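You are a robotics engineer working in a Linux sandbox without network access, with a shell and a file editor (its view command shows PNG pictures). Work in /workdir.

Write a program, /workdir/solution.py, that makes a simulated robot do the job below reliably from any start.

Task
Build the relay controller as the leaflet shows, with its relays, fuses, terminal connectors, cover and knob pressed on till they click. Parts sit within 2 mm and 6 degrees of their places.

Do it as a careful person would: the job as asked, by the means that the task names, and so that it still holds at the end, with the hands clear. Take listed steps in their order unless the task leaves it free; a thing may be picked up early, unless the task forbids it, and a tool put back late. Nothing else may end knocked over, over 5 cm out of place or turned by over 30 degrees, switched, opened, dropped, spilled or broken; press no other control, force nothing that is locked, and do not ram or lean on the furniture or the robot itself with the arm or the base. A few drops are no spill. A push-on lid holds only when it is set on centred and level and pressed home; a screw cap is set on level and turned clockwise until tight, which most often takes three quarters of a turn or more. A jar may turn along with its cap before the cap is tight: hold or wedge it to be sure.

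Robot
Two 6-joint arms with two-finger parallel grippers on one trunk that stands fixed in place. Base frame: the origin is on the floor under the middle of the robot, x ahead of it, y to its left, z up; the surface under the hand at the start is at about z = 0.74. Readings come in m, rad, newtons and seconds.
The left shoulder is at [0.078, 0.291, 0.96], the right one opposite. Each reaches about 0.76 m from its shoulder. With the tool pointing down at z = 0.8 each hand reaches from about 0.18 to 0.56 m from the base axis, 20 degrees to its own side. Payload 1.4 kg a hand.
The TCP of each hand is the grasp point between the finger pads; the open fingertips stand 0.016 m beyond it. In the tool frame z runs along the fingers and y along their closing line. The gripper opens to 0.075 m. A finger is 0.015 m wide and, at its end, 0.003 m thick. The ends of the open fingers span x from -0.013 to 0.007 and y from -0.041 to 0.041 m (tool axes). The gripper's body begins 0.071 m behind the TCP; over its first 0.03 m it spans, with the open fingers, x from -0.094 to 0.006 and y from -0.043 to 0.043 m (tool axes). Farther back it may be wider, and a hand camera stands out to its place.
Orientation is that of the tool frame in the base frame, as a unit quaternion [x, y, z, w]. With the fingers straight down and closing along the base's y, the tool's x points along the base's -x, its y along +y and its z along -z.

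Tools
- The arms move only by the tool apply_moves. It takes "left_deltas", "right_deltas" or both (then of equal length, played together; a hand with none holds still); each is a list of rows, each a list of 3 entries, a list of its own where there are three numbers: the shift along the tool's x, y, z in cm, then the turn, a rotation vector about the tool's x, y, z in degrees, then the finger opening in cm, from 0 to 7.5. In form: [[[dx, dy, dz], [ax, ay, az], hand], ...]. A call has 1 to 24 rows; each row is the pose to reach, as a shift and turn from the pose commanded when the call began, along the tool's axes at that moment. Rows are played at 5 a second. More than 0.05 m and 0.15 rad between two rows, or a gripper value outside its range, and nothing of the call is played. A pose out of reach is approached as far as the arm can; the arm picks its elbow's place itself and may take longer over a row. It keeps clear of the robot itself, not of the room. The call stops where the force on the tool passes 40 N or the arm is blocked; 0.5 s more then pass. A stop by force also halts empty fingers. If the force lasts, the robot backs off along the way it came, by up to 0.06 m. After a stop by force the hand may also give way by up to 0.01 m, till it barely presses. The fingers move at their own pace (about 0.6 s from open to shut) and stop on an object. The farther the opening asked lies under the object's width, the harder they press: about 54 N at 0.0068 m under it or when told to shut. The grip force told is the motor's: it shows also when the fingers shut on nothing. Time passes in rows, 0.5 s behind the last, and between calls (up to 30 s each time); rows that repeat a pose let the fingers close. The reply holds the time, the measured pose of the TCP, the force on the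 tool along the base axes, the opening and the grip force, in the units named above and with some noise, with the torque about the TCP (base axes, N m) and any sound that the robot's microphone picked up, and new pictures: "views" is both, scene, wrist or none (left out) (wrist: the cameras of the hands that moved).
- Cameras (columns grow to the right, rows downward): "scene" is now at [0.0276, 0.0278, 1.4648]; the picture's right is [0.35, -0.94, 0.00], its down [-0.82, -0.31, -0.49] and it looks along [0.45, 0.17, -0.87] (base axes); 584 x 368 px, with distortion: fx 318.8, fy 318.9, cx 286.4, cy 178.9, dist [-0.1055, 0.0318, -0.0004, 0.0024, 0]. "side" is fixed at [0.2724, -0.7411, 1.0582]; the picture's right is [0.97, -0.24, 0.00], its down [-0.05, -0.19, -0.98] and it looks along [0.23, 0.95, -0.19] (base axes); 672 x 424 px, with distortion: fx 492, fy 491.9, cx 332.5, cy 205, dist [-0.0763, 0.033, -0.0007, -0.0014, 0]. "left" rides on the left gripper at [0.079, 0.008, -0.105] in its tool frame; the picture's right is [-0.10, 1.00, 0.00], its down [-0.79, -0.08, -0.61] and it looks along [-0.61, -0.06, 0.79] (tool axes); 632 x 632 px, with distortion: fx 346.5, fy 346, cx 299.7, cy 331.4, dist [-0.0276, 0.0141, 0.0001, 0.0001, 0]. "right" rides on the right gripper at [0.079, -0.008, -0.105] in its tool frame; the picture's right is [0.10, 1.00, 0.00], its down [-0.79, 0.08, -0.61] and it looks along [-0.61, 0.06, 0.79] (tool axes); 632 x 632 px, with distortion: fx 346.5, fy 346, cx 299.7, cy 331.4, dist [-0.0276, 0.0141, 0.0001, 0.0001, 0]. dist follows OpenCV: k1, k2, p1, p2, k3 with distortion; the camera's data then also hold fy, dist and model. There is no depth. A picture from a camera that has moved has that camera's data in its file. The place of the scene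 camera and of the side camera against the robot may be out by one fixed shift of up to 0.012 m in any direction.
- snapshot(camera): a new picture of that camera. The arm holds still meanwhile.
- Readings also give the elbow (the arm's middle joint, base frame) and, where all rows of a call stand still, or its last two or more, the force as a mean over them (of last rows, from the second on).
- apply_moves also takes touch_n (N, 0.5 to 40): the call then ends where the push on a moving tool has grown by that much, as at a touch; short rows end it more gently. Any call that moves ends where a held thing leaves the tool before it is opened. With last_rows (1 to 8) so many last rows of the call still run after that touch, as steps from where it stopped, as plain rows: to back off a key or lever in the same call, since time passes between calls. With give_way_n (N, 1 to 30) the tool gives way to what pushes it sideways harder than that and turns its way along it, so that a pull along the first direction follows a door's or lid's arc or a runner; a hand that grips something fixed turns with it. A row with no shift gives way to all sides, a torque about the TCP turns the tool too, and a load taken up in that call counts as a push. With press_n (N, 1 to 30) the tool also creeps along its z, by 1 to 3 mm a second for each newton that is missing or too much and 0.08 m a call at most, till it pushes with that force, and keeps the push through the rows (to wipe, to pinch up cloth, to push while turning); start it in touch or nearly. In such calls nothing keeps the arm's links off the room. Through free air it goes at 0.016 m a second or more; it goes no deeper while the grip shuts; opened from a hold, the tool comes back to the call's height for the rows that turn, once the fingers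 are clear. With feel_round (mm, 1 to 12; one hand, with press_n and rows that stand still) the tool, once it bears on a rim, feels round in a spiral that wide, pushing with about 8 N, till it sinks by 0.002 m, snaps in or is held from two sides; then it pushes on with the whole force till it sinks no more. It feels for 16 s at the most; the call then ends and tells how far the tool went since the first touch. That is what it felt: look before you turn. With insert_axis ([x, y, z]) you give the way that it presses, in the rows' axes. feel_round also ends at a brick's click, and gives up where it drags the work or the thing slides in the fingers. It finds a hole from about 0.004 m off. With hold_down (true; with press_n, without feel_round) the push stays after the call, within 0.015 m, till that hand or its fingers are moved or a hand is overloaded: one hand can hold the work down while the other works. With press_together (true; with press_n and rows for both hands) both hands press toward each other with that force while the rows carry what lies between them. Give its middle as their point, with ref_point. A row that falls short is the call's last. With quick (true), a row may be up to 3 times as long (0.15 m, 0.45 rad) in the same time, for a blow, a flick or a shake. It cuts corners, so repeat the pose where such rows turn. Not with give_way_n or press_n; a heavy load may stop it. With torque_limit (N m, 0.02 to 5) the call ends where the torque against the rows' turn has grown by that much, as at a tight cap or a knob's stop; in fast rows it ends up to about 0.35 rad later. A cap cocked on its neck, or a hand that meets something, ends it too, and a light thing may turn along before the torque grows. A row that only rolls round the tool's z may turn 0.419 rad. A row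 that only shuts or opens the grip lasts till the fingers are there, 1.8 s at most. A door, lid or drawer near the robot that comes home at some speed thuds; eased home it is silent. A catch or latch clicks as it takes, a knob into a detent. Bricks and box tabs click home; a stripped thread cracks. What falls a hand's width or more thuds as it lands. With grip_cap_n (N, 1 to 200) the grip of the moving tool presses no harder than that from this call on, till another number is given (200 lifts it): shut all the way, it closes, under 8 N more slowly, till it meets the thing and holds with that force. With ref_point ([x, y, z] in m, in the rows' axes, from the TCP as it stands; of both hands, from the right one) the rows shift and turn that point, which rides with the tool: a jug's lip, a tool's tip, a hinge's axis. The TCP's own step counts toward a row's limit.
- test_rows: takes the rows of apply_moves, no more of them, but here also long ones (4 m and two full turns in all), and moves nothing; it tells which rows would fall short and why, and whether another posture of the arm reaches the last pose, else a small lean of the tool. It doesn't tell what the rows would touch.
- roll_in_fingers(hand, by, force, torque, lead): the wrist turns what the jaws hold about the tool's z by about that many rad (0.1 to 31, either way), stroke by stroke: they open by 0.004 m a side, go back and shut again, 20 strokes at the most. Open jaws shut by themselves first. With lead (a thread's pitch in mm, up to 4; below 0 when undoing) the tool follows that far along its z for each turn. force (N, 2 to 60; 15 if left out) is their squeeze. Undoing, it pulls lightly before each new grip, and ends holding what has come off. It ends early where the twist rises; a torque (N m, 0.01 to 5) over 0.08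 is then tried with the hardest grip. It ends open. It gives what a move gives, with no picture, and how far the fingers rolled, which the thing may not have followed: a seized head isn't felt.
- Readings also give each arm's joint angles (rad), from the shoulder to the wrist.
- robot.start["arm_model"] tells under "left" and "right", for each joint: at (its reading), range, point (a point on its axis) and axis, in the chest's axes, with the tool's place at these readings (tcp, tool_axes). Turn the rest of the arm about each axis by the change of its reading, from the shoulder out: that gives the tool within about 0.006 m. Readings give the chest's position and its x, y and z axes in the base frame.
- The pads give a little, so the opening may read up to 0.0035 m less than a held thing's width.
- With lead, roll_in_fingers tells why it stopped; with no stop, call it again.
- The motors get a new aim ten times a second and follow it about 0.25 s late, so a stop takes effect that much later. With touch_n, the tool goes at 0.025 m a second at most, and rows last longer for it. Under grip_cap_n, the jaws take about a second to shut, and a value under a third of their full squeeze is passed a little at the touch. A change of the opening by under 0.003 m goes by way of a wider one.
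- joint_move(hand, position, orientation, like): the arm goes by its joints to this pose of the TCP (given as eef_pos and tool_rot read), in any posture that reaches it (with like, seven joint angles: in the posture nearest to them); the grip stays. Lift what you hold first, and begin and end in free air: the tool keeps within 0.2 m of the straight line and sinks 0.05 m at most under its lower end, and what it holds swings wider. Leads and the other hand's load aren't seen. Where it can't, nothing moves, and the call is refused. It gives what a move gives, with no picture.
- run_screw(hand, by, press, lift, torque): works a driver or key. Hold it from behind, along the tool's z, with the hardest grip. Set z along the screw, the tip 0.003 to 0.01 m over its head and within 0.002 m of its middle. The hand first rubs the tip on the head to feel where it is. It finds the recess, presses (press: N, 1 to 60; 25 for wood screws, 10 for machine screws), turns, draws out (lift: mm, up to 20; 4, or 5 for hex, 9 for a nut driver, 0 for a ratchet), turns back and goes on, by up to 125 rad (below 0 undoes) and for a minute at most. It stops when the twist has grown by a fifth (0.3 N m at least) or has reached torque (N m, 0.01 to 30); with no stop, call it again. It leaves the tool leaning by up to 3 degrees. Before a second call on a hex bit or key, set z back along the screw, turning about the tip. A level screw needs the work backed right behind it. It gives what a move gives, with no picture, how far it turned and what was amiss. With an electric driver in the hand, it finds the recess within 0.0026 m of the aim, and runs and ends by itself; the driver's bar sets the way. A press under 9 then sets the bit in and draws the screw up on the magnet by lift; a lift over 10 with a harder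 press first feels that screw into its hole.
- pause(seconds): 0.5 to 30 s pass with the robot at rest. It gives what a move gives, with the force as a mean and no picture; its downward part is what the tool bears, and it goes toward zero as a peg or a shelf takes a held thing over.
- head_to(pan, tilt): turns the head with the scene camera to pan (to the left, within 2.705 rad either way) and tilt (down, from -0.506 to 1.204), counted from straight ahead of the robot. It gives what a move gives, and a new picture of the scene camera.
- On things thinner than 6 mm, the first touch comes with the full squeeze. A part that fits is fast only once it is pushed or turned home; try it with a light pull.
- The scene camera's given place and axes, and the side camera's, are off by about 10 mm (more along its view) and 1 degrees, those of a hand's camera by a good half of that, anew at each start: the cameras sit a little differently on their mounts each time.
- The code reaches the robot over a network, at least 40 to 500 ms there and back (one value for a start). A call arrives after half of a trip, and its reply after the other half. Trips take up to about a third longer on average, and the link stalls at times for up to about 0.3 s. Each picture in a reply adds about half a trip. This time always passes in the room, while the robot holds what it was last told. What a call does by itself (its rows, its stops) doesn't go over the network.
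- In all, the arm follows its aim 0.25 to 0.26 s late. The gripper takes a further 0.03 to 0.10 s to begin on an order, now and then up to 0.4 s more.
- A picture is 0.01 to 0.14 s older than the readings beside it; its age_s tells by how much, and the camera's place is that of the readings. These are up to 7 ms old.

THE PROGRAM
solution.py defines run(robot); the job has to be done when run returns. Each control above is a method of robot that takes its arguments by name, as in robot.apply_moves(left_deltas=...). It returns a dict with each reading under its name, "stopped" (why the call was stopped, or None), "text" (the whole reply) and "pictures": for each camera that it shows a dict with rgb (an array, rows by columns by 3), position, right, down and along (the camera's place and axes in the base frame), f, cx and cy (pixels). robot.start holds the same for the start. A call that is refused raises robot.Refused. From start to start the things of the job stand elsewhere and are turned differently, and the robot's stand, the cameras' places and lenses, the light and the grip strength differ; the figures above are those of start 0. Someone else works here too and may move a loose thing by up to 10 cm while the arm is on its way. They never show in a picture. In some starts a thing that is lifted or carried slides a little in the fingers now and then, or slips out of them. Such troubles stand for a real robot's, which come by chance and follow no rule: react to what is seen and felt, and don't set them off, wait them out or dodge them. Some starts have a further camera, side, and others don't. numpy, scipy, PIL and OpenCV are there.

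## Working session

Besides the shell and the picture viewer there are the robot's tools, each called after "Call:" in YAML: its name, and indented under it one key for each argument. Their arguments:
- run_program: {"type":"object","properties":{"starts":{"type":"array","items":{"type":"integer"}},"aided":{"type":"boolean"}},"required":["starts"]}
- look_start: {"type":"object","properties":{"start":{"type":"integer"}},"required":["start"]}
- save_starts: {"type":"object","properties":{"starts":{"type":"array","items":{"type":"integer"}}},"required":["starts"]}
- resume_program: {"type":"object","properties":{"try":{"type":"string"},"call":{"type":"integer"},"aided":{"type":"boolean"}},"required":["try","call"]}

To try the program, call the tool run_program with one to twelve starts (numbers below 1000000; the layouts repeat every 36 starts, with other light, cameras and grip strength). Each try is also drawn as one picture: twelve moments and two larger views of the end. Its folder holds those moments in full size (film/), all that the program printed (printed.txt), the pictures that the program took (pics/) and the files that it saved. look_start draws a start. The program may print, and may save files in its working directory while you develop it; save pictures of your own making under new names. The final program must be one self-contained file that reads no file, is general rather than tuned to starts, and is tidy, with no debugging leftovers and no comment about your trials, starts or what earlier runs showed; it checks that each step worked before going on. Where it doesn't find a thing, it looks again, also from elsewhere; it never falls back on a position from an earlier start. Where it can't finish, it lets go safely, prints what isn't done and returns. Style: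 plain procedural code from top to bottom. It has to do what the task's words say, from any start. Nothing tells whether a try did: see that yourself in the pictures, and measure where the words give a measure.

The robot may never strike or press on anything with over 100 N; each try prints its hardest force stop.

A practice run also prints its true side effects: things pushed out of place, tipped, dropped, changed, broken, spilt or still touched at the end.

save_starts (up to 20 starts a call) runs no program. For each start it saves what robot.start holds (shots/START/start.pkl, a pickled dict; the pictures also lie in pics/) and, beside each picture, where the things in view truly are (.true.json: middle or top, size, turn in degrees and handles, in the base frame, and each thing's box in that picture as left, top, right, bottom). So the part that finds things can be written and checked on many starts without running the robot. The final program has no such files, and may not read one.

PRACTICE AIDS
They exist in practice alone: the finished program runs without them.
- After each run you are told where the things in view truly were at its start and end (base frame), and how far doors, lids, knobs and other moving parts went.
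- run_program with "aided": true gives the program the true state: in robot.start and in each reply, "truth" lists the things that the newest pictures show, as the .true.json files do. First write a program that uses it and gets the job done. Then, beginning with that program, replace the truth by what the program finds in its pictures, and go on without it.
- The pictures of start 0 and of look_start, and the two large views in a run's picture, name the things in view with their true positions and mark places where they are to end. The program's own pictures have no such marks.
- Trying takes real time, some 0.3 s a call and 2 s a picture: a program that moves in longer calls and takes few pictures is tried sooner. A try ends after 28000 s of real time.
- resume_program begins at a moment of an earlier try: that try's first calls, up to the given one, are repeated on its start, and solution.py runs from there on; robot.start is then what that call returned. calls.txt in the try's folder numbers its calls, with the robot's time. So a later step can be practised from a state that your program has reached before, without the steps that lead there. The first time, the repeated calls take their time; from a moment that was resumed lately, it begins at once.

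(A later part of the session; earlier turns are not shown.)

Call:
run_program:
  starts: [324,334,335,336,337,338,339,340,341,342,343,344]
  aided: true

```text
start 324: the program ran to its end; ended at 1548 s after 828 calls; force stops 0; side effects: none; picture: runs/057_start324/film.png
truly, at the start (base frame, m): grey controller housing middle [0.635, 0.064, 0.751], turned -89.0 degrees; green controller board middle [0.426, 0.338, 0.768], turned -98.0 degrees; blue plug-in relay middle [0.549, 0.192, 0.756], turned 84.0 degrees; blue plug-in relay middle [0.466, -0.038, 0.756], turned -150.0 degrees; blue plug-in relay middle [0.403, 0.007, 0.756], turned -129.0 degrees; blue plug-in relay middle [0.301, -0.06, 0.756], turned 55.0 degrees; yellow blade fuse middle [0.35, -0.044, 0.744], turned 165.0 degrees; red blade fuse middle [0.51, 0.061, 0.744], turned 147.0 degrees; green terminal connector middle [0.345, 0.139, 0.752], turned -16.0 degrees; green terminal connector middle [0.407, -0.041, 0.752], turned 36.0 degrees; green terminal connector middle [0.472, 0.156, 0.752], turned 38.0 degrees; orange terminal connector middle [0.611, -0.083, 0.752], turned -130.0 degrees; grey terminal connector middle [0.349, 0.037, 0.752], turned -105.0 degrees; grey controller cover middle [0.725, 0.279, 0.758], turned 169.0 degrees; black knob middle [0.594, 0.215, 0.748], turned 177.0 degrees; white parts tray middle [0.48, -0.2, 0.746], turned -90.0 degrees
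truly, at the end (base frame, m): grey controller housing middle [0.399, 0.548, 0.751], turned 127.0 degrees; green controller board middle [0.399, 0.548, 0.777], turned 127.0 degrees; blue plug-in relay middle [0.413, 0.529, 0.768], turned 127.0 degrees; blue plug-in relay middle [0.4, 0.546, 0.768], turned 127.0 degrees; blue plug-in relay middle [0.426, 0.512, 0.768], turned 127.0 degrees; blue plug-in relay middle [0.438, 0.495, 0.768], turned 126.0 degrees; yellow blade fuse middle [0.387, 0.564, 0.766], turned -53.0 degrees; red blade fuse middle [0.377, 0.578, 0.766], turned -53.0 degrees; green terminal connector middle [0.459, 0.536, 0.764], turned 127.0 degrees; green terminal connector middle [0.404, 0.61, 0.764], turned 127.0 degrees; green terminal connector middle [0.431, 0.573, 0.764], turned 127.0 degrees; orange terminal connector middle [0.393, 0.487, 0.764], turned 126.0 degrees; grey terminal connector middle [0.348, 0.548, 0.764], turned 127.0 degrees; grey controller cover middle [0.399, 0.548, 0.775], turned 127.0 degrees; black knob middle [0.361, 0.599, 0.802], turned 87.0 degrees
fitted: board
fitted: relay
fitted: relay
fitted: relay
fitted: relay
fitted: yellow fuse
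fitted: red fuse
fitted: green connector
fitted: green connector
fitted: green connector
fitted: grey connector
fitted: orange connector
fitted: cover
fitted: knob
calls 828 clock 1548.1 cpu 79

start 334: the program ran to its end; ended at 1486 s after 806 calls; force stops 0; side effects: none; picture: runs/057_start334/film.png
truly, at the start (base frame, m): grey controller housing middle [0.389, 0.173, 0.751], turned 66.0 degrees; green controller board middle [0.273, 0.383, 0.768], turned 77.0 degrees; blue plug-in relay middle [0.588, -0.05, 0.756], turned 111.0 degrees; blue plug-in relay middle [0.236, -0.186, 0.756], turned -109.0 degrees; blue plug-in relay middle [0.338, -0.238, 0.756], turned -140.0 degrees; blue plug-in relay middle [0.583, 0.0, 0.756], turned -24.0 degrees; yellow blade fuse middle [0.504, -0.226, 0.744], turned 128.0 degrees; red blade fuse middle [0.482, 0.008, 0.749], turned -174.0 degrees; green terminal connector middle [0.553, 0.217, 0.752], turned -39.0 degrees; green terminal connector middle [0.256, -0.128, 0.752], turned -61.0 degrees; green terminal connector middle [0.308, 0.039, 0.752], turned 97.0 degrees; orange terminal connector middle [0.253, -0.031, 0.752], turned -142.0 degrees; grey terminal connector middle [0.249, 0.106, 0.752], turned -55.0 degrees; grey controller cover middle [0.374, 0.573, 0.758], turned -10.0 degrees; black knob middle [0.432, 0.319, 0.748], turned 90.0 degrees; white parts tray middle [0.38, -0.1, 0.746], turned -90.0 degrees
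truly, at the end (base frame, m): grey controller housing middle [0.388, 0.175, 0.751], turned 65.0 degrees; green controller board middle [0.388, 0.175, 0.777], turned 65.0 degrees; blue plug-in relay middle [0.387, 0.172, 0.768], turned 65.0 degrees; blue plug-in relay middle [0.36, 0.116, 0.768], turned 65.0 degrees; blue plug-in relay middle [0.378, 0.153, 0.768], turned 66.0 degrees; blue plug-in relay middle [0.369, 0.134, 0.768], turned 65.0 degrees; yellow blade fuse middle [0.396, 0.193, 0.766], turned -115.0 degrees; red blade fuse middle [0.403, 0.209, 0.766], turned -115.0 degrees; green terminal connector middle [0.444, 0.2, 0.764], turned 66.0 degrees; green terminal connector middle [0.425, 0.158, 0.764], turned 65.0 degrees; green terminal connector middle [0.406, 0.116, 0.764], turned 66.0 degrees; orange terminal connector middle [0.331, 0.151, 0.764], turned 65.0 degrees; grey terminal connector middle [0.363, 0.22, 0.764], turned 65.0 degrees; grey controller cover middle [0.388, 0.175, 0.775], turned 65.0 degrees; black knob middle [0.414, 0.232, 0.802], turned 95.0 degrees
fitted: board
fitted: relay
fitted: relay
fitted: relay
fitted: relay
fitted: yellow fuse
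fitted: red fuse
fitted: green connector
fitted: green connector
fitted: green connector
fitted: grey connector
fitted: orange connector
fitted: cover
fitted: knob
calls 806 clock 1485.9 cpu 85

start 335: the program ran to its end; ended at 1931 s after 872 calls; force stops 0; side effects: none; picture: runs/057_start335/film.png
truly, at the start (base frame, m): grey controller housing middle [0.435, 0.175, 0.751], turned 149.0 degrees; green controller board middle [0.284, 0.483, 0.768], turned 93.0 degrees; blue plug-in relay middle [0.305, 0.086, 0.747], turned -106.0 degrees; blue plug-in relay middle [0.343, -0.22, 0.756], turned 86.0 degrees; blue plug-in relay middle [0.28, 0.147, 0.756], turned -16.0 degrees; blue plug-in relay middle [0.599, 0.184, 0.756], turned 88.0 degrees; yellow blade fuse middle [0.232, 0.042, 0.744], turned -120.0 degrees; red blade fuse middle [0.401, -0.221, 0.744], turned 109.0 degrees; green terminal connector middle [0.271, 0.287, 0.752], turned 176.0 degrees; green terminal connector middle [0.213, -0.077, 0.752], turned 104.0 degrees; green terminal connector middle [0.256, -0.089, 0.752], turned -78.0 degrees; orange terminal connector middle [0.252, -0.028, 0.752], turned -174.0 degrees; grey terminal connector middle [0.612, -0.089, 0.752], turned 91.0 degrees; grey controller cover middle [0.454, 0.357, 0.758], turned -173.0 degrees; black knob middle [0.224, 0.343, 0.748], turned 89.0 degrees; white parts tray middle [0.38, -0.05, 0.746], turned -90.0 degrees
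truly, at the end (base frame, m): grey controller housing middle [0.437, 0.528, 0.751], turned 122.0 degrees; green controller board middle [0.437, 0.528, 0.777], turned 122.0 degrees; blue plug-in relay middle [0.461, 0.49, 0.768], turned 122.0 degrees; blue plug-in relay middle [0.439, 0.526, 0.768], turned 122.0 degrees; blue plug-in relay middle [0.472, 0.472, 0.768], turned 122.0 degrees; blue plug-in relay middle [0.45, 0.508, 0.768], turned 122.0 degrees; yellow blade fuse middle [0.426, 0.545, 0.766], turned -58.0 degrees; red blade fuse middle [0.417, 0.56, 0.766], turned -58.0 degrees; green terminal connector middle [0.496, 0.511, 0.764], turned 122.0 degrees; green terminal connector middle [0.447, 0.589, 0.764], turned 122.0 degrees; green terminal connector middle [0.472, 0.55, 0.764], turned 122.0 degrees; orange terminal connector middle [0.427, 0.467, 0.764], turned 122.0 degrees; grey terminal connector middle [0.386, 0.532, 0.764], turned 122.0 degrees; grey controller cover middle [0.437, 0.528, 0.775], turned 122.0 degrees; black knob middle [0.403, 0.582, 0.802], turned 43.0 degrees
fitted: board
fitted: relay
fitted: relay
fitted: relay
fitted: relay
fitted: yellow fuse
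fitted: red fuse
fitted: green connector
fitted: green connector
fitted: green connector
fitted: grey connector
fitted: orange connector
fitted: cover
fitted: knob
calls 872 clock 1931.1 cpu 82

start 336: the program ran to its end; ended at 1837 s after 946 calls; force stops 0; side effects: none; picture: runs/057_start336/film.png
truly, at the start (base frame, m): grey controller housing middle [0.507, 0.117, 0.751], turned -70.0 degrees; green controller board middle [0.563, 0.384, 0.768], turned -171.0 degrees; blue plug-in relay middle [0.546, -0.099, 0.756], turned -48.0 degrees; blue plug-in relay middle [0.462, -0.301, 0.754], turned 5.0 degrees; blue plug-in relay middle [0.263, -0.22, 0.747], turned -174.0 degrees; blue plug-in relay middle [0.219, -0.263, 0.756], turned -67.0 degrees; yellow blade fuse middle [0.558, -0.032, 0.744], turned 50.0 degrees; red blade fuse middle [0.385, 0.18, 0.744], turned -75.0 degrees; green terminal connector middle [0.5, -0.031, 0.752], turned -128.0 degrees; green terminal connector middle [0.318, 0.028, 0.752], turned 105.0 degrees; green terminal connector middle [0.26, 0.12, 0.752], turned -65.0 degrees; orange terminal connector middle [0.297, -0.019, 0.752], turned -44.0 degrees; grey terminal connector middle [0.218, -0.104, 0.752], turned -32.0 degrees; grey controller cover middle [0.395, 0.447, 0.758], turned -105.0 degrees; black knob middle [0.315, 0.212, 0.748], turned 106.0 degrees; white parts tray middle [0.38, -0.15, 0.746], turned -90.0 degrees
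truly, at the end (base frame, m): grey controller housing middle [0.305, 0.606, 0.751], turned 140.0 degrees; green controller board middle [0.305, 0.606, 0.777], turned 140.0 degrees; blue plug-in relay middle [0.323, 0.591, 0.768], turned 140.0 degrees; blue plug-in relay middle [0.307, 0.604, 0.768], turned 140.0 degrees; blue plug-in relay middle [0.355, 0.564, 0.768], turned 140.0 degrees; blue plug-in relay middle [0.339, 0.577, 0.768], turned 140.0 degrees; yellow blade fuse middle [0.29, 0.619, 0.766], turned -40.0 degrees; red blade fuse middle [0.276, 0.63, 0.766], turned -40.0 degrees; green terminal connector middle [0.296, 0.667, 0.764], turned 140.0 degrees; green terminal connector middle [0.331, 0.638, 0.764], turned 140.0 degrees; green terminal connector middle [0.366, 0.608, 0.764], turned 141.0 degrees; orange terminal connector middle [0.314, 0.545, 0.764], turned 140.0 degrees; grey terminal connector middle [0.255, 0.594, 0.764], turned 140.0 degrees; grey controller cover middle [0.305, 0.606, 0.775], turned 140.0 degrees; black knob middle [0.256, 0.646, 0.802], turned -172.0 degrees
fitted: board
fitted: relay
fitted: relay
fitted: relay
fitted: relay
fitted: yellow fuse
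fitted: red fuse
fitted: green connector
fitted: green connector
fitted: green connector
fitted: grey connector
fitted: orange connector
fitted: cover
fitted: knob
calls 946 clock 1836.6 cpu 97

start 337: the program ran to its end; ended at 1431 s after 761 calls; force stops 0; side effects: none; picture: runs/057_start337/film.png
truly, at the start (base frame, m): grey controller housing middle [0.525, 0.1, 0.751], turned -156.0 degrees; green controller board middle [0.313, 0.2, 0.768], turned -119.0 degrees; blue plug-in relay middle [0.375, 0.049, 0.756], turned -163.0 degrees; blue plug-in relay middle [0.321, -0.333, 0.756], turned 170.0 degrees; blue plug-in relay middle [0.526, -0.349, 0.756], turned -36.0 degrees; blue plug-in relay middle [0.331, 0.003, 0.756], turned 75.0 degrees; yellow blade fuse middle [0.55, -0.098, 0.744], turned -94.0 degrees; red blade fuse middle [0.564, -0.237, 0.744], turned -34.0 degrees; green terminal connector middle [0.336, 0.078, 0.752], turned 94.0 degrees; green terminal connector middle [0.587, -0.05, 0.752], turned 8.0 degrees; green terminal connector middle [0.299, -0.09, 0.752], turned -168.0 degrees; orange terminal connector middle [0.282, -0.171, 0.752], turned -107.0 degrees; grey terminal connector middle [0.655, -0.135, 0.752], turned 12.0 degrees; grey controller cover middle [0.5, 0.271, 0.758], turned -16.0 degrees; black knob middle [0.346, 0.409, 0.748], turned 122.0 degrees; white parts tray middle [0.43, -0.15, 0.746], turned -90.0 degrees
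truly, at the end (base frame, m): grey controller housing middle [0.361, 0.542, 0.751], turned 129.0 degrees; green controller board middle [0.361, 0.542, 0.777], turned 128.0 degrees; blue plug-in relay middle [0.389, 0.507, 0.768], turned 128.0 degrees; blue plug-in relay middle [0.375, 0.523, 0.768], turned 128.0 degrees; blue plug-in relay middle [0.362, 0.54, 0.768], turned 128.0 degrees; blue plug-in relay middle [0.402, 0.49, 0.768], turned 129.0 degrees; yellow blade fuse middle [0.348, 0.558, 0.766], turned -52.0 degrees; red blade fuse middle [0.337, 0.571, 0.766], turned -52.0 degrees; green terminal connector middle [0.421, 0.532, 0.764], turned 129.0 degrees; green terminal connector middle [0.364, 0.604, 0.764], turned 128.0 degrees; green terminal connector middle [0.393, 0.568, 0.764], turned 128.0 degrees; orange terminal connector middle [0.357, 0.481, 0.764], turned 129.0 degrees; grey terminal connector middle [0.31, 0.54, 0.764], turned 128.0 degrees; grey controller cover middle [0.361, 0.542, 0.775], turned 129.0 degrees; black knob middle [0.321, 0.591, 0.802], turned -135.0 degrees
fitted: board
fitted: relay
fitted: relay
fitted: relay
fitted: relay
fitted: yellow fuse
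fitted: red fuse
fitted: green connector
fitted: green connector
fitted: green connector
fitted: grey connector
fitted: orange connector
fitted: cover
fitted: knob
calls 761 clock 1431.0 cpu 66

start 338: the program ran to its end; ended at 1477 s after 790 calls; force stops 0; side effects: none; picture: runs/057_start338/film.png
truly, at the start (base frame, m): grey controller housing middle [0.496, 0.161, 0.751], turned 172.0 degrees; green controller board middle [0.297, 0.361, 0.768], turned -83.0 degrees; blue plug-in relay middle [0.248, -0.202, 0.756], turned 139.0 degrees; blue plug-in relay middle [0.538, -0.091, 0.756], turned -178.0 degrees; blue plug-in relay middle [0.438, 0.037, 0.756], turned 175.0 degrees; blue plug-in relay middle [0.232, 0.188, 0.756], turned -165.0 degrees; yellow blade fuse middle [0.511, 0.027, 0.744], turned -69.0 degrees; red blade fuse middle [0.406, -0.314, 0.744], turned -65.0 degrees; green terminal connector middle [0.232, 0.13, 0.752], turned 108.0 degrees; green terminal connector middle [0.364, 0.167, 0.752], turned -166.0 degrees; green terminal connector middle [0.326, -0.223, 0.752], turned 13.0 degrees; orange terminal connector middle [0.511, -0.17, 0.752], turned 147.0 degrees; grey terminal connector middle [0.586, -0.17, 0.752], turned -24.0 degrees; grey controller cover middle [0.511, 0.363, 0.758], turned 29.0 degrees; black knob middle [0.329, 0.124, 0.748], turned -10.0 degrees; white parts tray middle [0.38, -0.1, 0.746], turned -90.0 degrees
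truly, at the end (base frame, m): grey controller housing middle [0.324, 0.586, 0.751], turned 138.0 degrees; green controller board middle [0.324, 0.586, 0.777], turned 138.0 degrees; blue plug-in relay middle [0.341, 0.57, 0.768], turned 138.0 degrees; blue plug-in relay middle [0.326, 0.584, 0.768], turned 138.0 degrees; blue plug-in relay middle [0.357, 0.556, 0.768], turned 138.0 degrees; blue plug-in relay middle [0.373, 0.542, 0.768], turned 138.0 degrees; yellow blade fuse middle [0.309, 0.599, 0.766], turned -42.0 degrees; red blade fuse middle [0.296, 0.61, 0.766], turned -42.0 degrees; green terminal connector middle [0.385, 0.586, 0.764], turned 138.0 degrees; green terminal connector middle [0.351, 0.617, 0.764], turned 138.0 degrees; green terminal connector middle [0.316, 0.647, 0.764], turned 138.0 degrees; orange terminal connector middle [0.331, 0.525, 0.764], turned 138.0 degrees; grey terminal connector middle [0.274, 0.575, 0.764], turned 138.0 degrees; grey controller cover middle [0.324, 0.586, 0.775], turned 138.0 degrees; black knob middle [0.276, 0.628, 0.802], turned 101.0 degrees
fitted: board
fitted: relay
fitted: relay
fitted: relay
fitted: relay
fitted: yellow fuse
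fitted: red fuse
fitted: green connector
fitted: green connector
fitted: green connector
fitted: grey connector
fitted: orange connector
fitted: cover
fitted: knob
calls 790 clock 1476.7 cpu 69

start 339: the program ran to its end; ended at 1683 s after 839 calls; force stops 0; side effects: none; picture: runs/057_start339/film.png
truly, at the start (base frame, m): grey controller housing middle [0.595, 0.227, 0.751], turned 15.0 degrees; green controller board middle [0.358, 0.489, 0.768], turned 81.0 degrees; blue plug-in relay middle [0.494, -0.261, 0.756], turned 113.0 degrees; blue plug-in relay middle [0.33, -0.236, 0.756], turned -136.0 degrees; blue plug-in relay middle [0.353, -0.007, 0.756], turned 172.0 degrees; blue plug-in relay middle [0.46, 0.194, 0.756], turned 96.0 degrees; yellow blade fuse middle [0.453, 0.251, 0.744], turned 36.0 degrees; red blade fuse middle [0.641, 0.018, 0.744], turned -26.0 degrees; green terminal connector middle [0.335, -0.124, 0.752], turned -102.0 degrees; green terminal connector middle [0.462, 0.073, 0.752], turned 111.0 degrees; green terminal connector middle [0.599, -0.155, 0.752], turned -90.0 degrees; orange terminal connector middle [0.374, 0.076, 0.752], turned 141.0 degrees; grey terminal connector middle [0.419, 0.15, 0.752], turned 32.0 degrees; grey controller cover middle [0.582, 0.542, 0.758], turned 58.0 degrees; black knob middle [0.501, 0.354, 0.748], turned 171.0 degrees; white parts tray middle [0.48, -0.1, 0.746], turned -90.0 degrees
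truly, at the end (base frame, m): grey controller housing middle [0.374, 0.278, 0.751], turned -94.0 degrees; green controller board middle [0.374, 0.278, 0.777], turned -94.0 degrees; blue plug-in relay middle [0.374, 0.282, 0.768], turned -94.0 degrees; blue plug-in relay middle [0.376, 0.303, 0.768], turned -95.0 degrees; blue plug-in relay middle [0.378, 0.323, 0.768], turned -94.0 degrees; blue plug-in relay middle [0.379, 0.344, 0.768], turned -94.0 degrees; yellow blade fuse middle [0.372, 0.259, 0.766], turned 86.0 degrees; red blade fuse middle [0.371, 0.242, 0.766], turned 86.0 degrees; green terminal connector middle [0.333, 0.282, 0.764], turned -94.0 degrees; green terminal connector middle [0.337, 0.328, 0.764], turned -95.0 degrees; green terminal connector middle [0.33, 0.236, 0.764], turned -95.0 degrees; orange terminal connector middle [0.419, 0.321, 0.764], turned -95.0 degrees; grey terminal connector middle [0.413, 0.245, 0.764], turned -95.0 degrees; grey controller cover middle [0.374, 0.278, 0.775], turned -95.0 degrees; black knob middle [0.369, 0.216, 0.802], turned 80.0 degrees
fitted: board
fitted: relay
fitted: relay
fitted: relay
fitted: relay
fitted: yellow fuse
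fitted: red fuse
fitted: green connector
fitted: green connector
fitted: green connector
fitted: grey connector
fitted: orange connector
fitted: cover
fitted: knob
calls 839 clock 1683.2 cpu 86

start 340: the program ran to its end; ended at 1591 s after 780 calls; force stops 0; side effects: none; picture: runs/057_start340/film.png
truly, at the start (base frame, m): grey controller housing middle [0.344, 0.184, 0.751], turned -151.0 degrees; green controller board middle [0.386, 0.446, 0.768], turned 129.0 degrees; blue plug-in relay middle [0.306, -0.038, 0.756], turned 73.0 degrees; blue plug-in relay middle [0.51, 0.108, 0.756], turned 15.0 degrees; blue plug-in relay middle [0.639, -0.018, 0.756], turned -75.0 degrees; blue plug-in relay middle [0.364, -0.168, 0.754], turned 160.0 degrees; yellow blade fuse middle [0.494, 0.228, 0.744], turned -137.0 degrees; red blade fuse middle [0.411, -0.201, 0.744], turned -167.0 degrees; green terminal connector middle [0.339, -0.208, 0.752], turned 151.0 degrees; green terminal connector middle [0.615, 0.239, 0.752], turned -171.0 degrees; green terminal connector middle [0.307, 0.032, 0.752], turned -172.0 degrees; orange terminal connector middle [0.496, 0.149, 0.752], turned -143.0 degrees; grey terminal connector middle [0.547, 0.192, 0.752], turned -76.0 degrees; grey controller cover middle [0.598, 0.403, 0.758], turned 73.0 degrees; black knob middle [0.615, 0.175, 0.748], turned 48.0 degrees; white parts tray middle [0.444, -0.037, 0.746], turned -97.0 degrees
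truly, at the end (base frame, m): grey controller housing middle [0.371, 0.616, 0.751], turned 153.0 degrees; green controller board middle [0.37, 0.616, 0.777], turned 153.0 degrees; blue plug-in relay middle [0.429, 0.586, 0.768], turned 153.0 degrees; blue plug-in relay middle [0.411, 0.595, 0.768], turned 153.0 degrees; blue plug-in relay middle [0.373, 0.614, 0.768], turned 153.0 degrees; blue plug-in relay middle [0.392, 0.605, 0.768], turned 153.0 degrees; yellow blade fuse middle [0.353, 0.625, 0.766], turned -27.0 degrees; red blade fuse middle [0.337, 0.632, 0.766], turned -27.0 degrees; green terminal connector middle [0.348, 0.673, 0.764], turned 152.0 degrees; green terminal connector middle [0.389, 0.652, 0.764], turned 153.0 degrees; green terminal connector middle [0.43, 0.632, 0.764], turned 153.0 degrees; orange terminal connector middle [0.393, 0.558, 0.764], turned 153.0 degrees; grey terminal connector middle [0.325, 0.592, 0.764], turned 153.0 degrees; grey controller cover middle [0.371, 0.616, 0.775], turned 153.0 degrees; black knob middle [0.314, 0.644, 0.802], turned -84.0 degrees
fitted: board
fitted: relay
fitted: relay
fitted: relay
fitted: relay
fitted: yellow fuse
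fitted: red fuse
fitted: green connector
fitted: green connector
fitted: green connector
fitted: grey connector
fitted: orange connector
fitted: cover
fitted: knob
calls 780 clock 1591.0 cpu 73

start 341: the program ran to its end; ended at 1765 s after 917 calls; force stops 0; side effects: none; picture: runs/057_start341/film.png
truly, at the start (base frame, m): grey controller housing middle [0.53, 0.078, 0.751], turned -90.0 degrees; green controller board middle [0.384, 0.205, 0.768], turned -74.0 degrees; blue plug-in relay middle [0.326, -0.256, 0.756], turned 35.0 degrees; blue plug-in relay middle [0.654, 0.069, 0.756], turned 83.0 degrees; blue plug-in relay middle [0.648, -0.152, 0.756], turned -154.0 degrees; blue plug-in relay middle [0.653, -0.01, 0.756], turned -130.0 degrees; yellow blade fuse middle [0.436, -0.41, 0.744], turned 117.0 degrees; red blade fuse middle [0.638, -0.269, 0.744], turned -111.0 degrees; green terminal connector middle [0.392, 0.084, 0.752], turned -9.0 degrees; green terminal connector middle [0.339, -0.161, 0.752], turned -35.0 degrees; green terminal connector middle [0.626, -0.367, 0.752], turned -37.0 degrees; orange terminal connector middle [0.58, -0.064, 0.752], turned 6.0 degrees; grey terminal connector middle [0.443, -0.037, 0.752], turned 114.0 degrees; grey controller cover middle [0.498, 0.386, 0.758], turned 153.0 degrees; black knob middle [0.364, 0.337, 0.748], turned -178.0 degrees; white parts tray middle [0.48, -0.2, 0.746], turned -90.0 degrees
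truly, at the end (base frame, m): grey controller housing middle [0.439, 0.562, 0.751], turned 143.0 degrees; green controller board middle [0.439, 0.562, 0.777], turned 143.0 degrees; blue plug-in relay middle [0.492, 0.522, 0.768], turned 143.0 degrees; blue plug-in relay middle [0.475, 0.534, 0.768], turned 143.0 degrees; blue plug-in relay middle [0.442, 0.56, 0.768], turned 142.0 degrees; blue plug-in relay middle [0.458, 0.547, 0.768], turned 143.0 degrees; yellow blade fuse middle [0.423, 0.574, 0.766], turned -37.0 degrees; red blade fuse middle [0.41, 0.584, 0.766], turned -37.0 degrees; green terminal connector middle [0.501, 0.567, 0.764], turned 143.0 degrees; green terminal connector middle [0.464, 0.594, 0.764], turned 143.0 degrees; green terminal connector middle [0.427, 0.622, 0.764], turned 142.0 degrees; orange terminal connector middle [0.451, 0.501, 0.764], turned 143.0 degrees; grey terminal connector middle [0.39, 0.547, 0.764], turned 143.0 degrees; grey controller cover middle [0.439, 0.562, 0.775], turned 143.0 degrees; black knob middle [0.389, 0.6, 0.802], turned -32.0 degrees
fitted: board
fitted: relay
fitted: relay
fitted: relay
fitted: relay
fitted: yellow fuse
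fitted: red fuse
fitted: green connector
fitted: green connector
fitted: green connector
fitted: grey connector
fitted: orange connector
fitted: cover
fitted: knob
calls 917 clock 1764.7 cpu 75

start 342: the program ran to its end; ended at 2382 s after 1085 calls; force stops 0; side effects: none; picture: runs/057_start342/film.png
truly, at the start (base frame, m): grey controller housing middle [0.372, 0.255, 0.751], turned 85.0 degrees; green controller board middle [0.361, 0.501, 0.768], turned -49.0 degrees; blue plug-in relay middle [0.508, 0.261, 0.756], turned -27.0 degrees; blue plug-in relay middle [0.479, -0.217, 0.756], turned 114.0 degrees; blue plug-in relay middle [0.385, 0.098, 0.756], turned 131.0 degrees; blue plug-in relay middle [0.553, 0.037, 0.756], turned -172.0 degrees; yellow blade fuse middle [0.299, 0.106, 0.744], turned -50.0 degrees; red blade fuse middle [0.389, -0.201, 0.744], turned 179.0 degrees; green terminal connector middle [0.481, 0.217, 0.752], turned -160.0 degrees; green terminal connector middle [0.31, 0.047, 0.752], turned 164.0 degrees; green terminal connector middle [0.594, 0.052, 0.752], turned -51.0 degrees; orange terminal connector middle [0.555, -0.072, 0.747], turned 57.0 degrees; grey terminal connector middle [0.321, -0.21, 0.752], turned -102.0 degrees; grey controller cover middle [0.549, 0.425, 0.758], turned 55.0 degrees; black knob middle [0.575, 0.122, 0.748], turned 107.0 degrees; white parts tray middle [0.43, -0.05, 0.746], turned -90.0 degrees
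truly, at the end (base frame, m): grey controller housing middle [0.411, 0.327, 0.751], turned -90.0 degrees; green controller board middle [0.411, 0.327, 0.777], turned -90.0 degrees; blue plug-in relay middle [0.411, 0.372, 0.768], turned -91.0 degrees; blue plug-in relay middle [0.411, 0.33, 0.768], turned -90.0 degrees; blue plug-in relay middle [0.411, 0.393, 0.768], turned -90.0 degrees; blue plug-in relay middle [0.411, 0.351, 0.768], turned -90.0 degrees; yellow blade fuse middle [0.411, 0.307, 0.766], turned 90.0 degrees; red blade fuse middle [0.411, 0.29, 0.766], turned 90.0 degrees; green terminal connector middle [0.37, 0.327, 0.764], turned -91.0 degrees; green terminal connector middle [0.37, 0.373, 0.764], turned -90.0 degrees; green terminal connector middle [0.37, 0.281, 0.764], turned -91.0 degrees; orange terminal connector middle [0.452, 0.373, 0.764], turned -91.0 degrees; grey terminal connector middle [0.452, 0.297, 0.764], turned -91.0 degrees; grey controller cover middle [0.411, 0.327, 0.775], turned -90.0 degrees; black knob middle [0.411, 0.264, 0.802], turned -39.0 degrees
fitted: board
fitted: relay
fitted: relay
fitted: relay
fitted: relay
fitted: yellow fuse
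fitted: red fuse
fitted: green connector
fitted: green connector
fitted: green connector
fitted: grey connector
fitted: orange connector
fitted: cover
fitted: knob
calls 1085 clock 2381.9 cpu 98

start 343: the program ran to its end; ended at 1851 s after 890 calls; force stops 0; side effects: none; picture: runs/057_start343/film.png
truly, at the start (base frame, m): grey controller housing middle [0.57, 0.17, 0.751], turned -90.0 degrees; green controller board middle [0.53, 0.505, 0.768], turned -91.0 degrees; blue plug-in relay middle [0.624, -0.23, 0.756], turned 153.0 degrees; blue plug-in relay middle [0.359, -0.004, 0.756], turned -178.0 degrees; blue plug-in relay middle [0.685, 0.125, 0.756], turned 58.0 degrees; blue plug-in relay middle [0.666, 0.077, 0.756], turned 103.0 degrees; yellow blade fuse middle [0.405, 0.248, 0.744], turned -46.0 degrees; red blade fuse middle [0.38, 0.08, 0.744], turned -132.0 degrees; green terminal connector middle [0.487, 0.236, 0.752], turned -79.0 degrees; green terminal connector middle [0.488, -0.247, 0.752], turned -63.0 degrees; green terminal connector middle [0.706, 0.028, 0.752], turned -70.0 degrees; orange terminal connector middle [0.691, -0.123, 0.752], turned 147.0 degrees; grey terminal connector middle [0.448, 0.081, 0.752], turned -144.0 degrees; grey controller cover middle [0.694, 0.367, 0.758], turned 73.0 degrees; black knob middle [0.462, 0.176, 0.748], turned 141.0 degrees; white parts tray middle [0.53, -0.1, 0.746], turned -90.0 degrees
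truly, at the end (base frame, m): grey controller housing middle [0.436, 0.321, 0.751], turned 109.0 degrees; green controller board middle [0.436, 0.321, 0.777], turned 109.0 degrees; blue plug-in relay middle [0.437, 0.318, 0.768], turned 109.0 degrees; blue plug-in relay middle [0.458, 0.259, 0.768], turned 109.0 degrees; blue plug-in relay middle [0.444, 0.298, 0.768], turned 109.0 degrees; blue plug-in relay middle [0.451, 0.279, 0.768], turned 109.0 degrees; yellow blade fuse middle [0.43, 0.34, 0.766], turned -71.0 degrees; red blade fuse middle [0.424, 0.356, 0.766], turned -71.0 degrees; green terminal connector middle [0.49, 0.291, 0.764], turned 109.0 degrees; green terminal connector middle [0.475, 0.335, 0.764], turned 109.0 degrees; green terminal connector middle [0.46, 0.378, 0.764], turned 109.0 degrees; orange terminal connector middle [0.413, 0.264, 0.764], turned 109.0 degrees; grey terminal connector middle [0.388, 0.336, 0.764], turned 109.0 degrees; grey controller cover middle [0.436, 0.321, 0.775], turned 109.0 degrees; black knob middle [0.416, 0.381, 0.802], turned -172.0 degrees
fitted: board
fitted: relay
fitted: relay
fitted: relay
fitted: relay
fitted: yellow fuse
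fitted: red fuse
fitted: green connector
fitted: green connector
fitted: green connector
fitted: grey connector
fitted: orange connector
fitted: cover
fitted: knob
calls 890 clock 1850.5 cpu 91

start 344: the program ran to its end; ended at 1517 s after 782 calls; force stops 0; side effects: none; picture: runs/057_start344/film.png
truly, at the start (base frame, m): grey controller housing middle [0.607, 0.329, 0.751], turned 124.0 degrees; green controller board middle [0.397, 0.441, 0.768], turned -111.0 degrees; blue plug-in relay middle [0.683, -0.051, 0.756], turned -59.0 degrees; blue plug-in relay middle [0.44, 0.164, 0.756], turned -109.0 degrees; blue plug-in relay middle [0.564, 0.182, 0.756], turned 113.0 degrees; blue plug-in relay middle [0.369, 0.014, 0.756], turned 135.0 degrees; yellow blade fuse middle [0.476, -0.265, 0.744], turned -161.0 degrees; red blade fuse middle [0.335, -0.037, 0.744], turned 41.0 degrees; green terminal connector middle [0.392, 0.23, 0.752], turned -169.0 degrees; green terminal connector middle [0.465, 0.29, 0.752], turned -74.0 degrees; green terminal connector middle [0.33, 0.217, 0.752], turned -38.0 degrees; orange terminal connector middle [0.643, 0.035, 0.752], turned 171.0 degrees; grey terminal connector middle [0.473, 0.094, 0.752], turned 137.0 degrees; grey controller cover middle [0.709, 0.525, 0.758], turned -171.0 degrees; black knob middle [0.387, 0.188, 0.748], turned 114.0 degrees; white parts tray middle [0.48, -0.05, 0.746], turned -90.0 degrees
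truly, at the end (base frame, m): grey controller housing middle [0.396, 0.459, 0.751], turned 114.0 degrees; green controller board middle [0.395, 0.459, 0.777], turned 114.0 degrees; blue plug-in relay middle [0.397, 0.456, 0.768], turned 114.0 degrees; blue plug-in relay middle [0.423, 0.399, 0.768], turned 115.0 degrees; blue plug-in relay middle [0.405, 0.437, 0.768], turned 114.0 degrees; blue plug-in relay middle [0.414, 0.418, 0.768], turned 114.0 degrees; yellow blade fuse middle [0.387, 0.477, 0.766], turned -66.0 degrees; red blade fuse middle [0.38, 0.493, 0.766], turned -66.0 degrees; green terminal connector middle [0.433, 0.476, 0.764], turned 114.0 degrees; green terminal connector middle [0.414, 0.518, 0.764], turned 114.0 degrees; green terminal connector middle [0.452, 0.434, 0.764], turned 114.0 degrees; orange terminal connector middle [0.377, 0.4, 0.764], turned 115.0 degrees; grey terminal connector middle [0.345, 0.47, 0.764], turned 114.0 degrees; grey controller cover middle [0.396, 0.459, 0.775], turned 114.0 degrees; black knob middle [0.369, 0.517, 0.802], turned -145.0 degrees
fitted: board
fitted: relay
fitted: relay
fitted: relay
fitted: relay
fitted: yellow fuse
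fitted: red fuse
fitted: green connector
fitted: green connector
fitted: green connector
fitted: grey connector
fitted: orange connector
fitted: cover
fitted: knob
calls 782 clock 1516.6 cpu 77
```

```bash
cd /workdir && export OMP_NUM_THREADS=1 && cp final_054.py solution.py && python tools/scan.py 057 2>&1 | cut -c1-260 | head -120
```

```text
324 13 100:take(boa) 415:PUSH_HOME 487:PUSH_HOME 792:{'stopped': 'stopped in row 14 (left hand): the 792:LOST(kno) 792:approach(kno) 792:insert(kno) 792:RETRIEVE
334 13 75:take(boa) 371:noplan 374:inspect(yel) 376:inspect(yel) 378:inspect(yel) 442:PUSH_HOME 457:inspect(red) 523:PUSH_HOME
335 13 400:PUSH_HOME 476:PUSH_HOME 547:inspect(gre) 661:inspect(gre)
336 13 422:take(yel) 424:inspect(yel) 463:PUSH_HOME 750:PUSH_HOME 765:PUSH_HOME 778:make_sure(ora) 778:insert(ora) 778:RETRIEVE 789:take(ora)
337 13 363:PUSH_HOME 439:PUSH_HOME 575:inspect(gre)
338 13 316:inspect(yel) 437:PUSH_HOME
339 13 407:PUSH_HOME 437:take(red) 506:PUSH_HOME 563:take(gre) 628:take(gre) 631:inspect(gre)
340 13 
341 13 54:take(set) 461:PUSH_HOME 535:PUSH_HOME 701:inspect(gre)
342 13 592:press(yel) 600:press(yel) 608:press(yel) 616:press(yel) 624:press(yel) 632:press(yel) 640:press(yel) 648:press(yel) 656:press(yel) 664:press(yel) 668:PUSH_HOME 749:PUSH_HOME 938:inspect(ora)
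343 13 77:{'stopped': 'stopped in row 24 (left hand): the 77:LOST(set) 77:set_down(set) 81:inspect(set) 83:inspect(set) 85:inspect(set) 96:{'stopped': 'stopped in row 12 (left hand): the 96:LOST(set) 96:set_down(set) 129:{'stopped': 'stopped in row 21 (left ha
344 13 419:PUSH_HOME 496:PUSH_HOME
```

```bash
cd /workdir && export OMP_NUM_THREADS=1 && python tools/lg.py 057_start336 715 782 2>&1 | cut -c1-220 | head -90
```

```text
 .70 lift=0.58
#716 1390s mount orange connector: io.53 [l14] TAK719 .71 APP727 .32 .76 .79 ENG734 .70(-0.9,-1.0,z2.3) PRE742 .74(-1.6,-1.6,z1.6) .78 lift=None PUSH_HOME LEFT@750 .75 .73 lift=None PUSH_HOME LEFT@765 .75 .75 lift=None ✗
```

```bash
cd /workdir && export OMP_NUM_THREADS=1 && python tools/scan.py 057 2>&1 | grep '^343' | sed "s/{'stopped': //g" | cut -c1-1200; python tools/lg.py 057_start343 55 175 2>&1 | cut -c1-170 | grep -v '^ *[0-9]* *sight' | head -70
```

```text
343 13 77:'stopped in row 24 (left hand): the 77:LOST(set) 77:set_down(set) 81:inspect(set) 83:inspect(set) 85:inspect(set) 96:'stopped in row 12 (left hand): the 96:LOST(set) 96:set_down(set) 129:'stopped in row 21 (left hand): the 129:LOST(boa) 129:approach(boa) 129:insert(boa) 465:PUSH_HOME
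 .58 [l33] TAK67 .75 SET76 ROW 24 (LEFT HAND): THE HELD THING LEFT THE TOOL; THE COMMANDED POSE I LOST LEFT -> NONE@77 ✗77 CLEAR_AWAY <GREEN CONNECTOR (486.4,241.2,740@79
#118 268s mount board: [l34] TAK120 .83 APP128 ROW 21 (LEFT HAND): THE HELD THING LEFT THE TOOL; THE COMMANDED POSE I LOST LEFT -> NONE@129 ✗129 ✗129 [l34] TAK131 .78 APP
```

```bash
cd /workdir && export OMP_NUM_THREADS=1 && cat tools/ov.py | head -40; ls runs/057_start336 | head -20; grep -n "" runs/057_start336/calls.txt | sed -n 728,752p | cut -c1-200
```

```text
"""ov.py RUN view[:full] ... : overlays of the fits made in those views -> v.png"""
import sys,glob,pickle,json; sys.path[:0]=['/workdir/dev','/workdir/tools']
from main import *
import main as M
def folder(r): return sorted(glob.glob(f'/workdir/runs/{r}*'))[0]
def load(r):
    f=open(folder(r)+'/fits.pkl','rb');views={};shapes={};fits={}
    while True:
        try: x=pickle.load(f)
        except Exception: break
        if x[0]=='shape': shapes[x[1]]=x[2]
        elif x[0]=='view': views[x[1]]=x[2:]
        else: fits.setdefault(x[1],[]).append((x[2],shapes[x[3]],x[4],x[5]))
    return views,fits
def picture(r,views,n):
    v=dict(views[n][0]);cam=v['hand'] or 'scene'
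    fs=[f for f in sorted(glob.glob(folder(r)+f'/pics/*_{cam}.png'))]
    ns=[k for k in views if (views[k][0]['hand'] or 'scene')==cam]
    off=OFF.setdefault((r,cam),1 if fs[0].split('/')[-1].startswith('000') else 0)
    path=fs[ns.index(n)+off]
    if v['hand']:
        want=carry(forward(cam,v['stated']),[(79,8*SIDE[cam],-105)])[0];c=fs[ns.index(n)+off:][:25]
        d=np.array([norm(np.array(json.load(open(f[:-3]+'json'))['position'])*1000-want) for f in c]);path=c[int(np.argmax(d<d.min()+.3))]
    rgb=cv2.imread(path)[:,:,::-1].copy()
    v['image']=balanced(rgb);v['tint']=tint(v['image']);v['labels']=sort_colours(v['tint']);v['rgb']=rgb
    v['screens']=[(shape_of(finger_solids(views[n][1])+[PALM]),v['tool'])] if v['hand'] else []
    return v
OFF={};POS={}
def draw(view,bodies,s=2,box=None,pad=25,others=()):
    im=np.clip(view['image'],0,255).astype(np.uint8)[:,:,::-1]
    if box is None:
        uv=project(view,carry(bodies[0][1],bodies[0][0]['corners']));box=np.r_[np.clip(uv.min(0)-pad,0,view['size']-20),np.clip(uv.max(0)+pad,20,view['size'])].astype(int)
    s=s or 560/max(box[2]-box[0],box[3]-box[1])
    lo=np.array(box[:2]);im=cv2.resize(im[box[1]:box[3],box[0]:box[2]],None,fx=s,fy=s,interpolation=cv2.INTER_CUBIC)
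    for i,(sh,T) in enumerate(bodies):
        for p in expected_edges(view,sh,T,[b for b in bodies if b[0] is not sh]+list(others))[1]:
            cv2.circle(im,tuple((((p-lo+.5)*s-.5)*8).astype(int)),6,[(0,255,255),(255,0,255),(255,255,0)][i%3],-1,cv2.LINE_AA,3)
    return im
def sheet(ims,n,size):
    o=[]
calls.txt
film
film.png
fits.pkl
log.txt
moves.txt
pics
printed.txt
solution.py
state116.pkl
state195.pkl
state258.pkl
state322.pkl
state385.pkl
state43.pkl
state475.pkl
state533.pkl
state567.pkl
state601.pkl
state65.pkl
728:728 1418.8 s apply_moves
729:729 1421.0 s apply_moves
730:730 1422.0 s apply_moves
731:731 1422.1 s snapshot
732:732 1424.5 s apply_moves
733:733 1427.1 s apply_moves
734:734 1427.2 s snapshot
735:735 1429.0 s apply_moves
736:736 1430.8 s apply_moves
737:737 1432.7 s apply_moves
738:738 1434.3 s apply_moves
739:739 1435.7 s apply_moves
740:740 1437.1 s apply_moves
741:741 1438.5 s apply_moves
742:742 1438.6 s snapshot
743:743 1441.5 s apply_moves
744:744 1443.7 s apply_moves
745:745 1445.3 s apply_moves
746:746 1445.4 s snapshot
747:747 1447.9 s apply_moves
748:748 1449.5 s apply_moves
749:749 1451.1 s apply_moves
750:750 1451.2 s snapshot
751:751 1453.1 s apply_moves
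752:752 1458.5 s apply_moves
```

```bash
cd /workdir && export OMP_NUM_THREADS=1 && python tools/ov.py 057_start336 727 734 742 746 750 765 2>&1 | tail -5; grep -n "^\(74[2-9]\|750\|751\) " runs/057_start336/moves.txt | cut -c1-260 | head -12
```

```text
601:743 1441.5 left rows 8 F[-1.1 -1.  17.4] gap 12.7 pos [317.4 535.6 779.3] 
602:744 1443.7 left rows 8 F[-0.3 -0.1 21.8] gap 12.7 pos [318.2 534.  778.7] 
603:745 1445.3 left rows 5 F[ 0.5 -0.2  8.9] gap 12.7 pos [318.9 535.3 779.9] 
604:747 1447.9 left rows 7 F[-0.4  0.3  2.2] gap 12.7 pos [319.3 535.8 780.8] 
605:748 1449.5 left rows 4 F[ 0.7 -0.7 -0.5] gap 22.8 pos [319.2 535.5 780.2] 
606:749 1451.1 left rows 5 F[ 0.7 -0.7 -1.2] gap 22.8 pos [317.7 534.  807.4] 
607:751 1453.1 left rows 4 F[-1.  -0.7 -1.8] gap 22.8 pos [318.8 533.7 837.5] 
```

View /workdir/v.png

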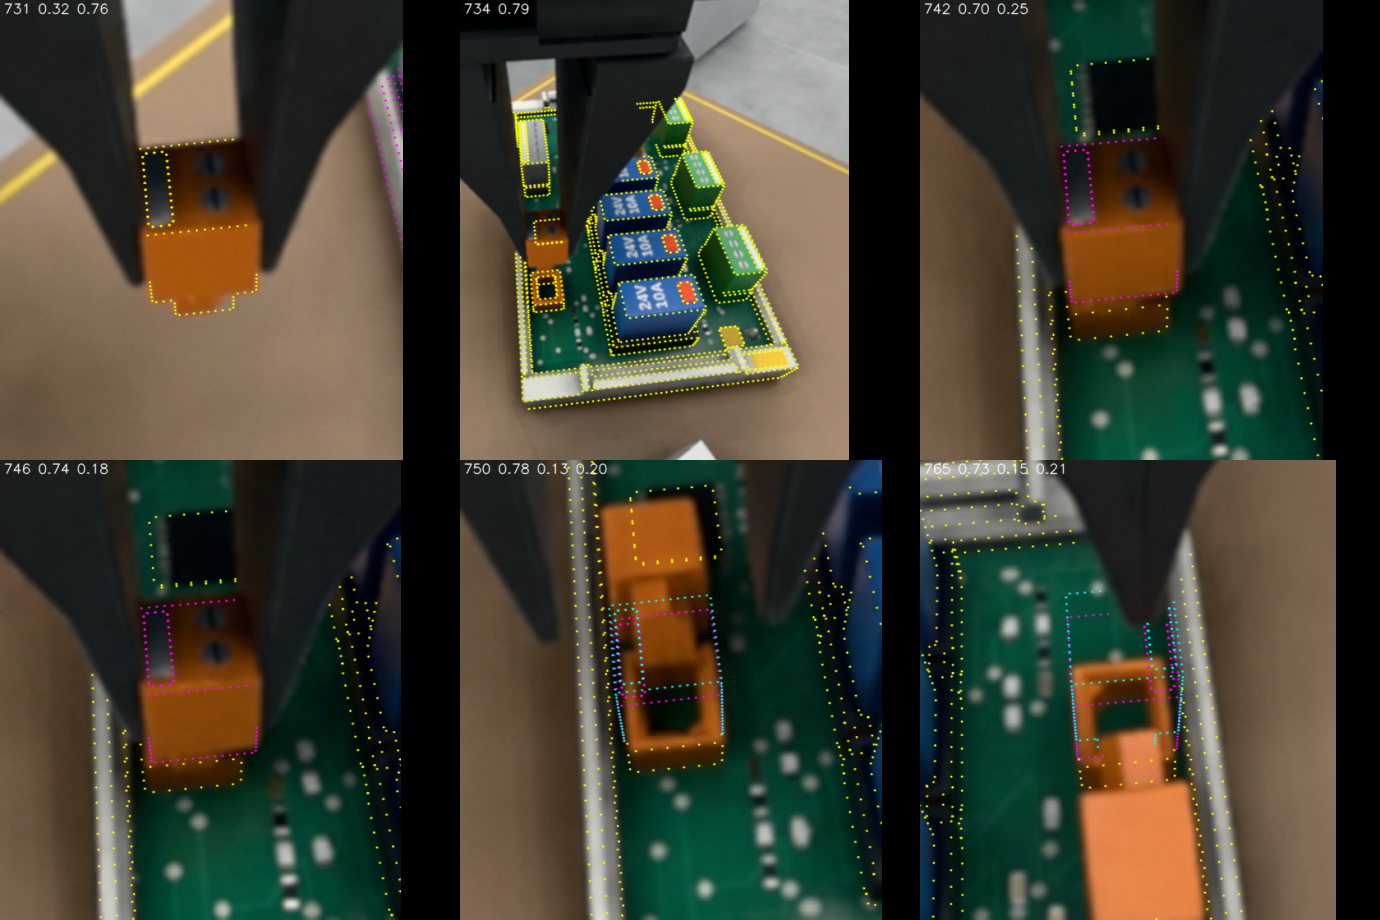

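```bash
cd /workdir && export OMP_NUM_THREADS=1 && for d in runs/04[4-9]_start* runs/05[1-7]_start*; do [ -f $d/log.txt ] && python tools/lg.py $(basename $d) 2>/dev/null | grep "mount .*connector" | sed "s|^|$(basename $d) |"; done > /tmp/conn.txt; wc -l /tmp/conn.txt; grep -c PUSH_HOME /tmp/conn.txt; grep PUSH_HOME /tmp/conn.txt | sed 's/\[l[0-9]*\]//' | cut -c1-330 | head -24; echo; grep -c "PRE.*PRE" /tmp/conn.txt
```

```text
264 /tmp/conn.txt
3
048_start54 #632 1282s mount orange connector: io.76 [r13 via 295,126,747 y180 rest3] TAK638 .72 SET647 .26 io.83 [l13 via 259,466,740 y-150] TAK662 .72 SET670 .70 io.75  TAK685 .65 APP693 THUD DROPTEST ORANGE CONNECTOR [298.8 362.7 851.8] LOST LEFT -> NONE@695 ✗695 ✗695 RETRIEVE ORANGE CONNECTOR@695 io.82 io.81 [l14 via 259,526
056_start329 #676 1224s mount orange connector: io.62  TAK679 .64 APP687 .52 .73 .65 ENG692 .54(-1.3,-0.6,z1.2) PRE701 .54(-0.5,-0.9,-1°,z1.0) .62 lift=None PUSH_HOME LEFT@709 .63 .62 lift=None PUSH_HOME LEFT@723 .67 .50 lift=None ✗735 ✗735 RETRIEVE ORANGE CONNECTOR@735 ✗740 io.68 fo+ LIFT_OFF <ORANGE CONNECTOR (362.8,87.4,780.1
057_start336 #716 1390s mount orange connector: io.53  TAK719 .71 APP727 .32 .76 .79 ENG734 .70(-0.9,-1.0,z2.3) PRE742 .74(-1.6,-1.6,z1.6) .78 lift=None PUSH_HOME LEFT@750 .75 .73 lift=None PUSH_HOME LEFT@765 .75 .75 lift=None ✗778 ✗778 RETRIEVE ORANGE CONNECTOR@778 io.62 fo+ LIFT_OFF <ORANGE CONNECTOR (320.4,546.7,764.@783 [l14

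0
```

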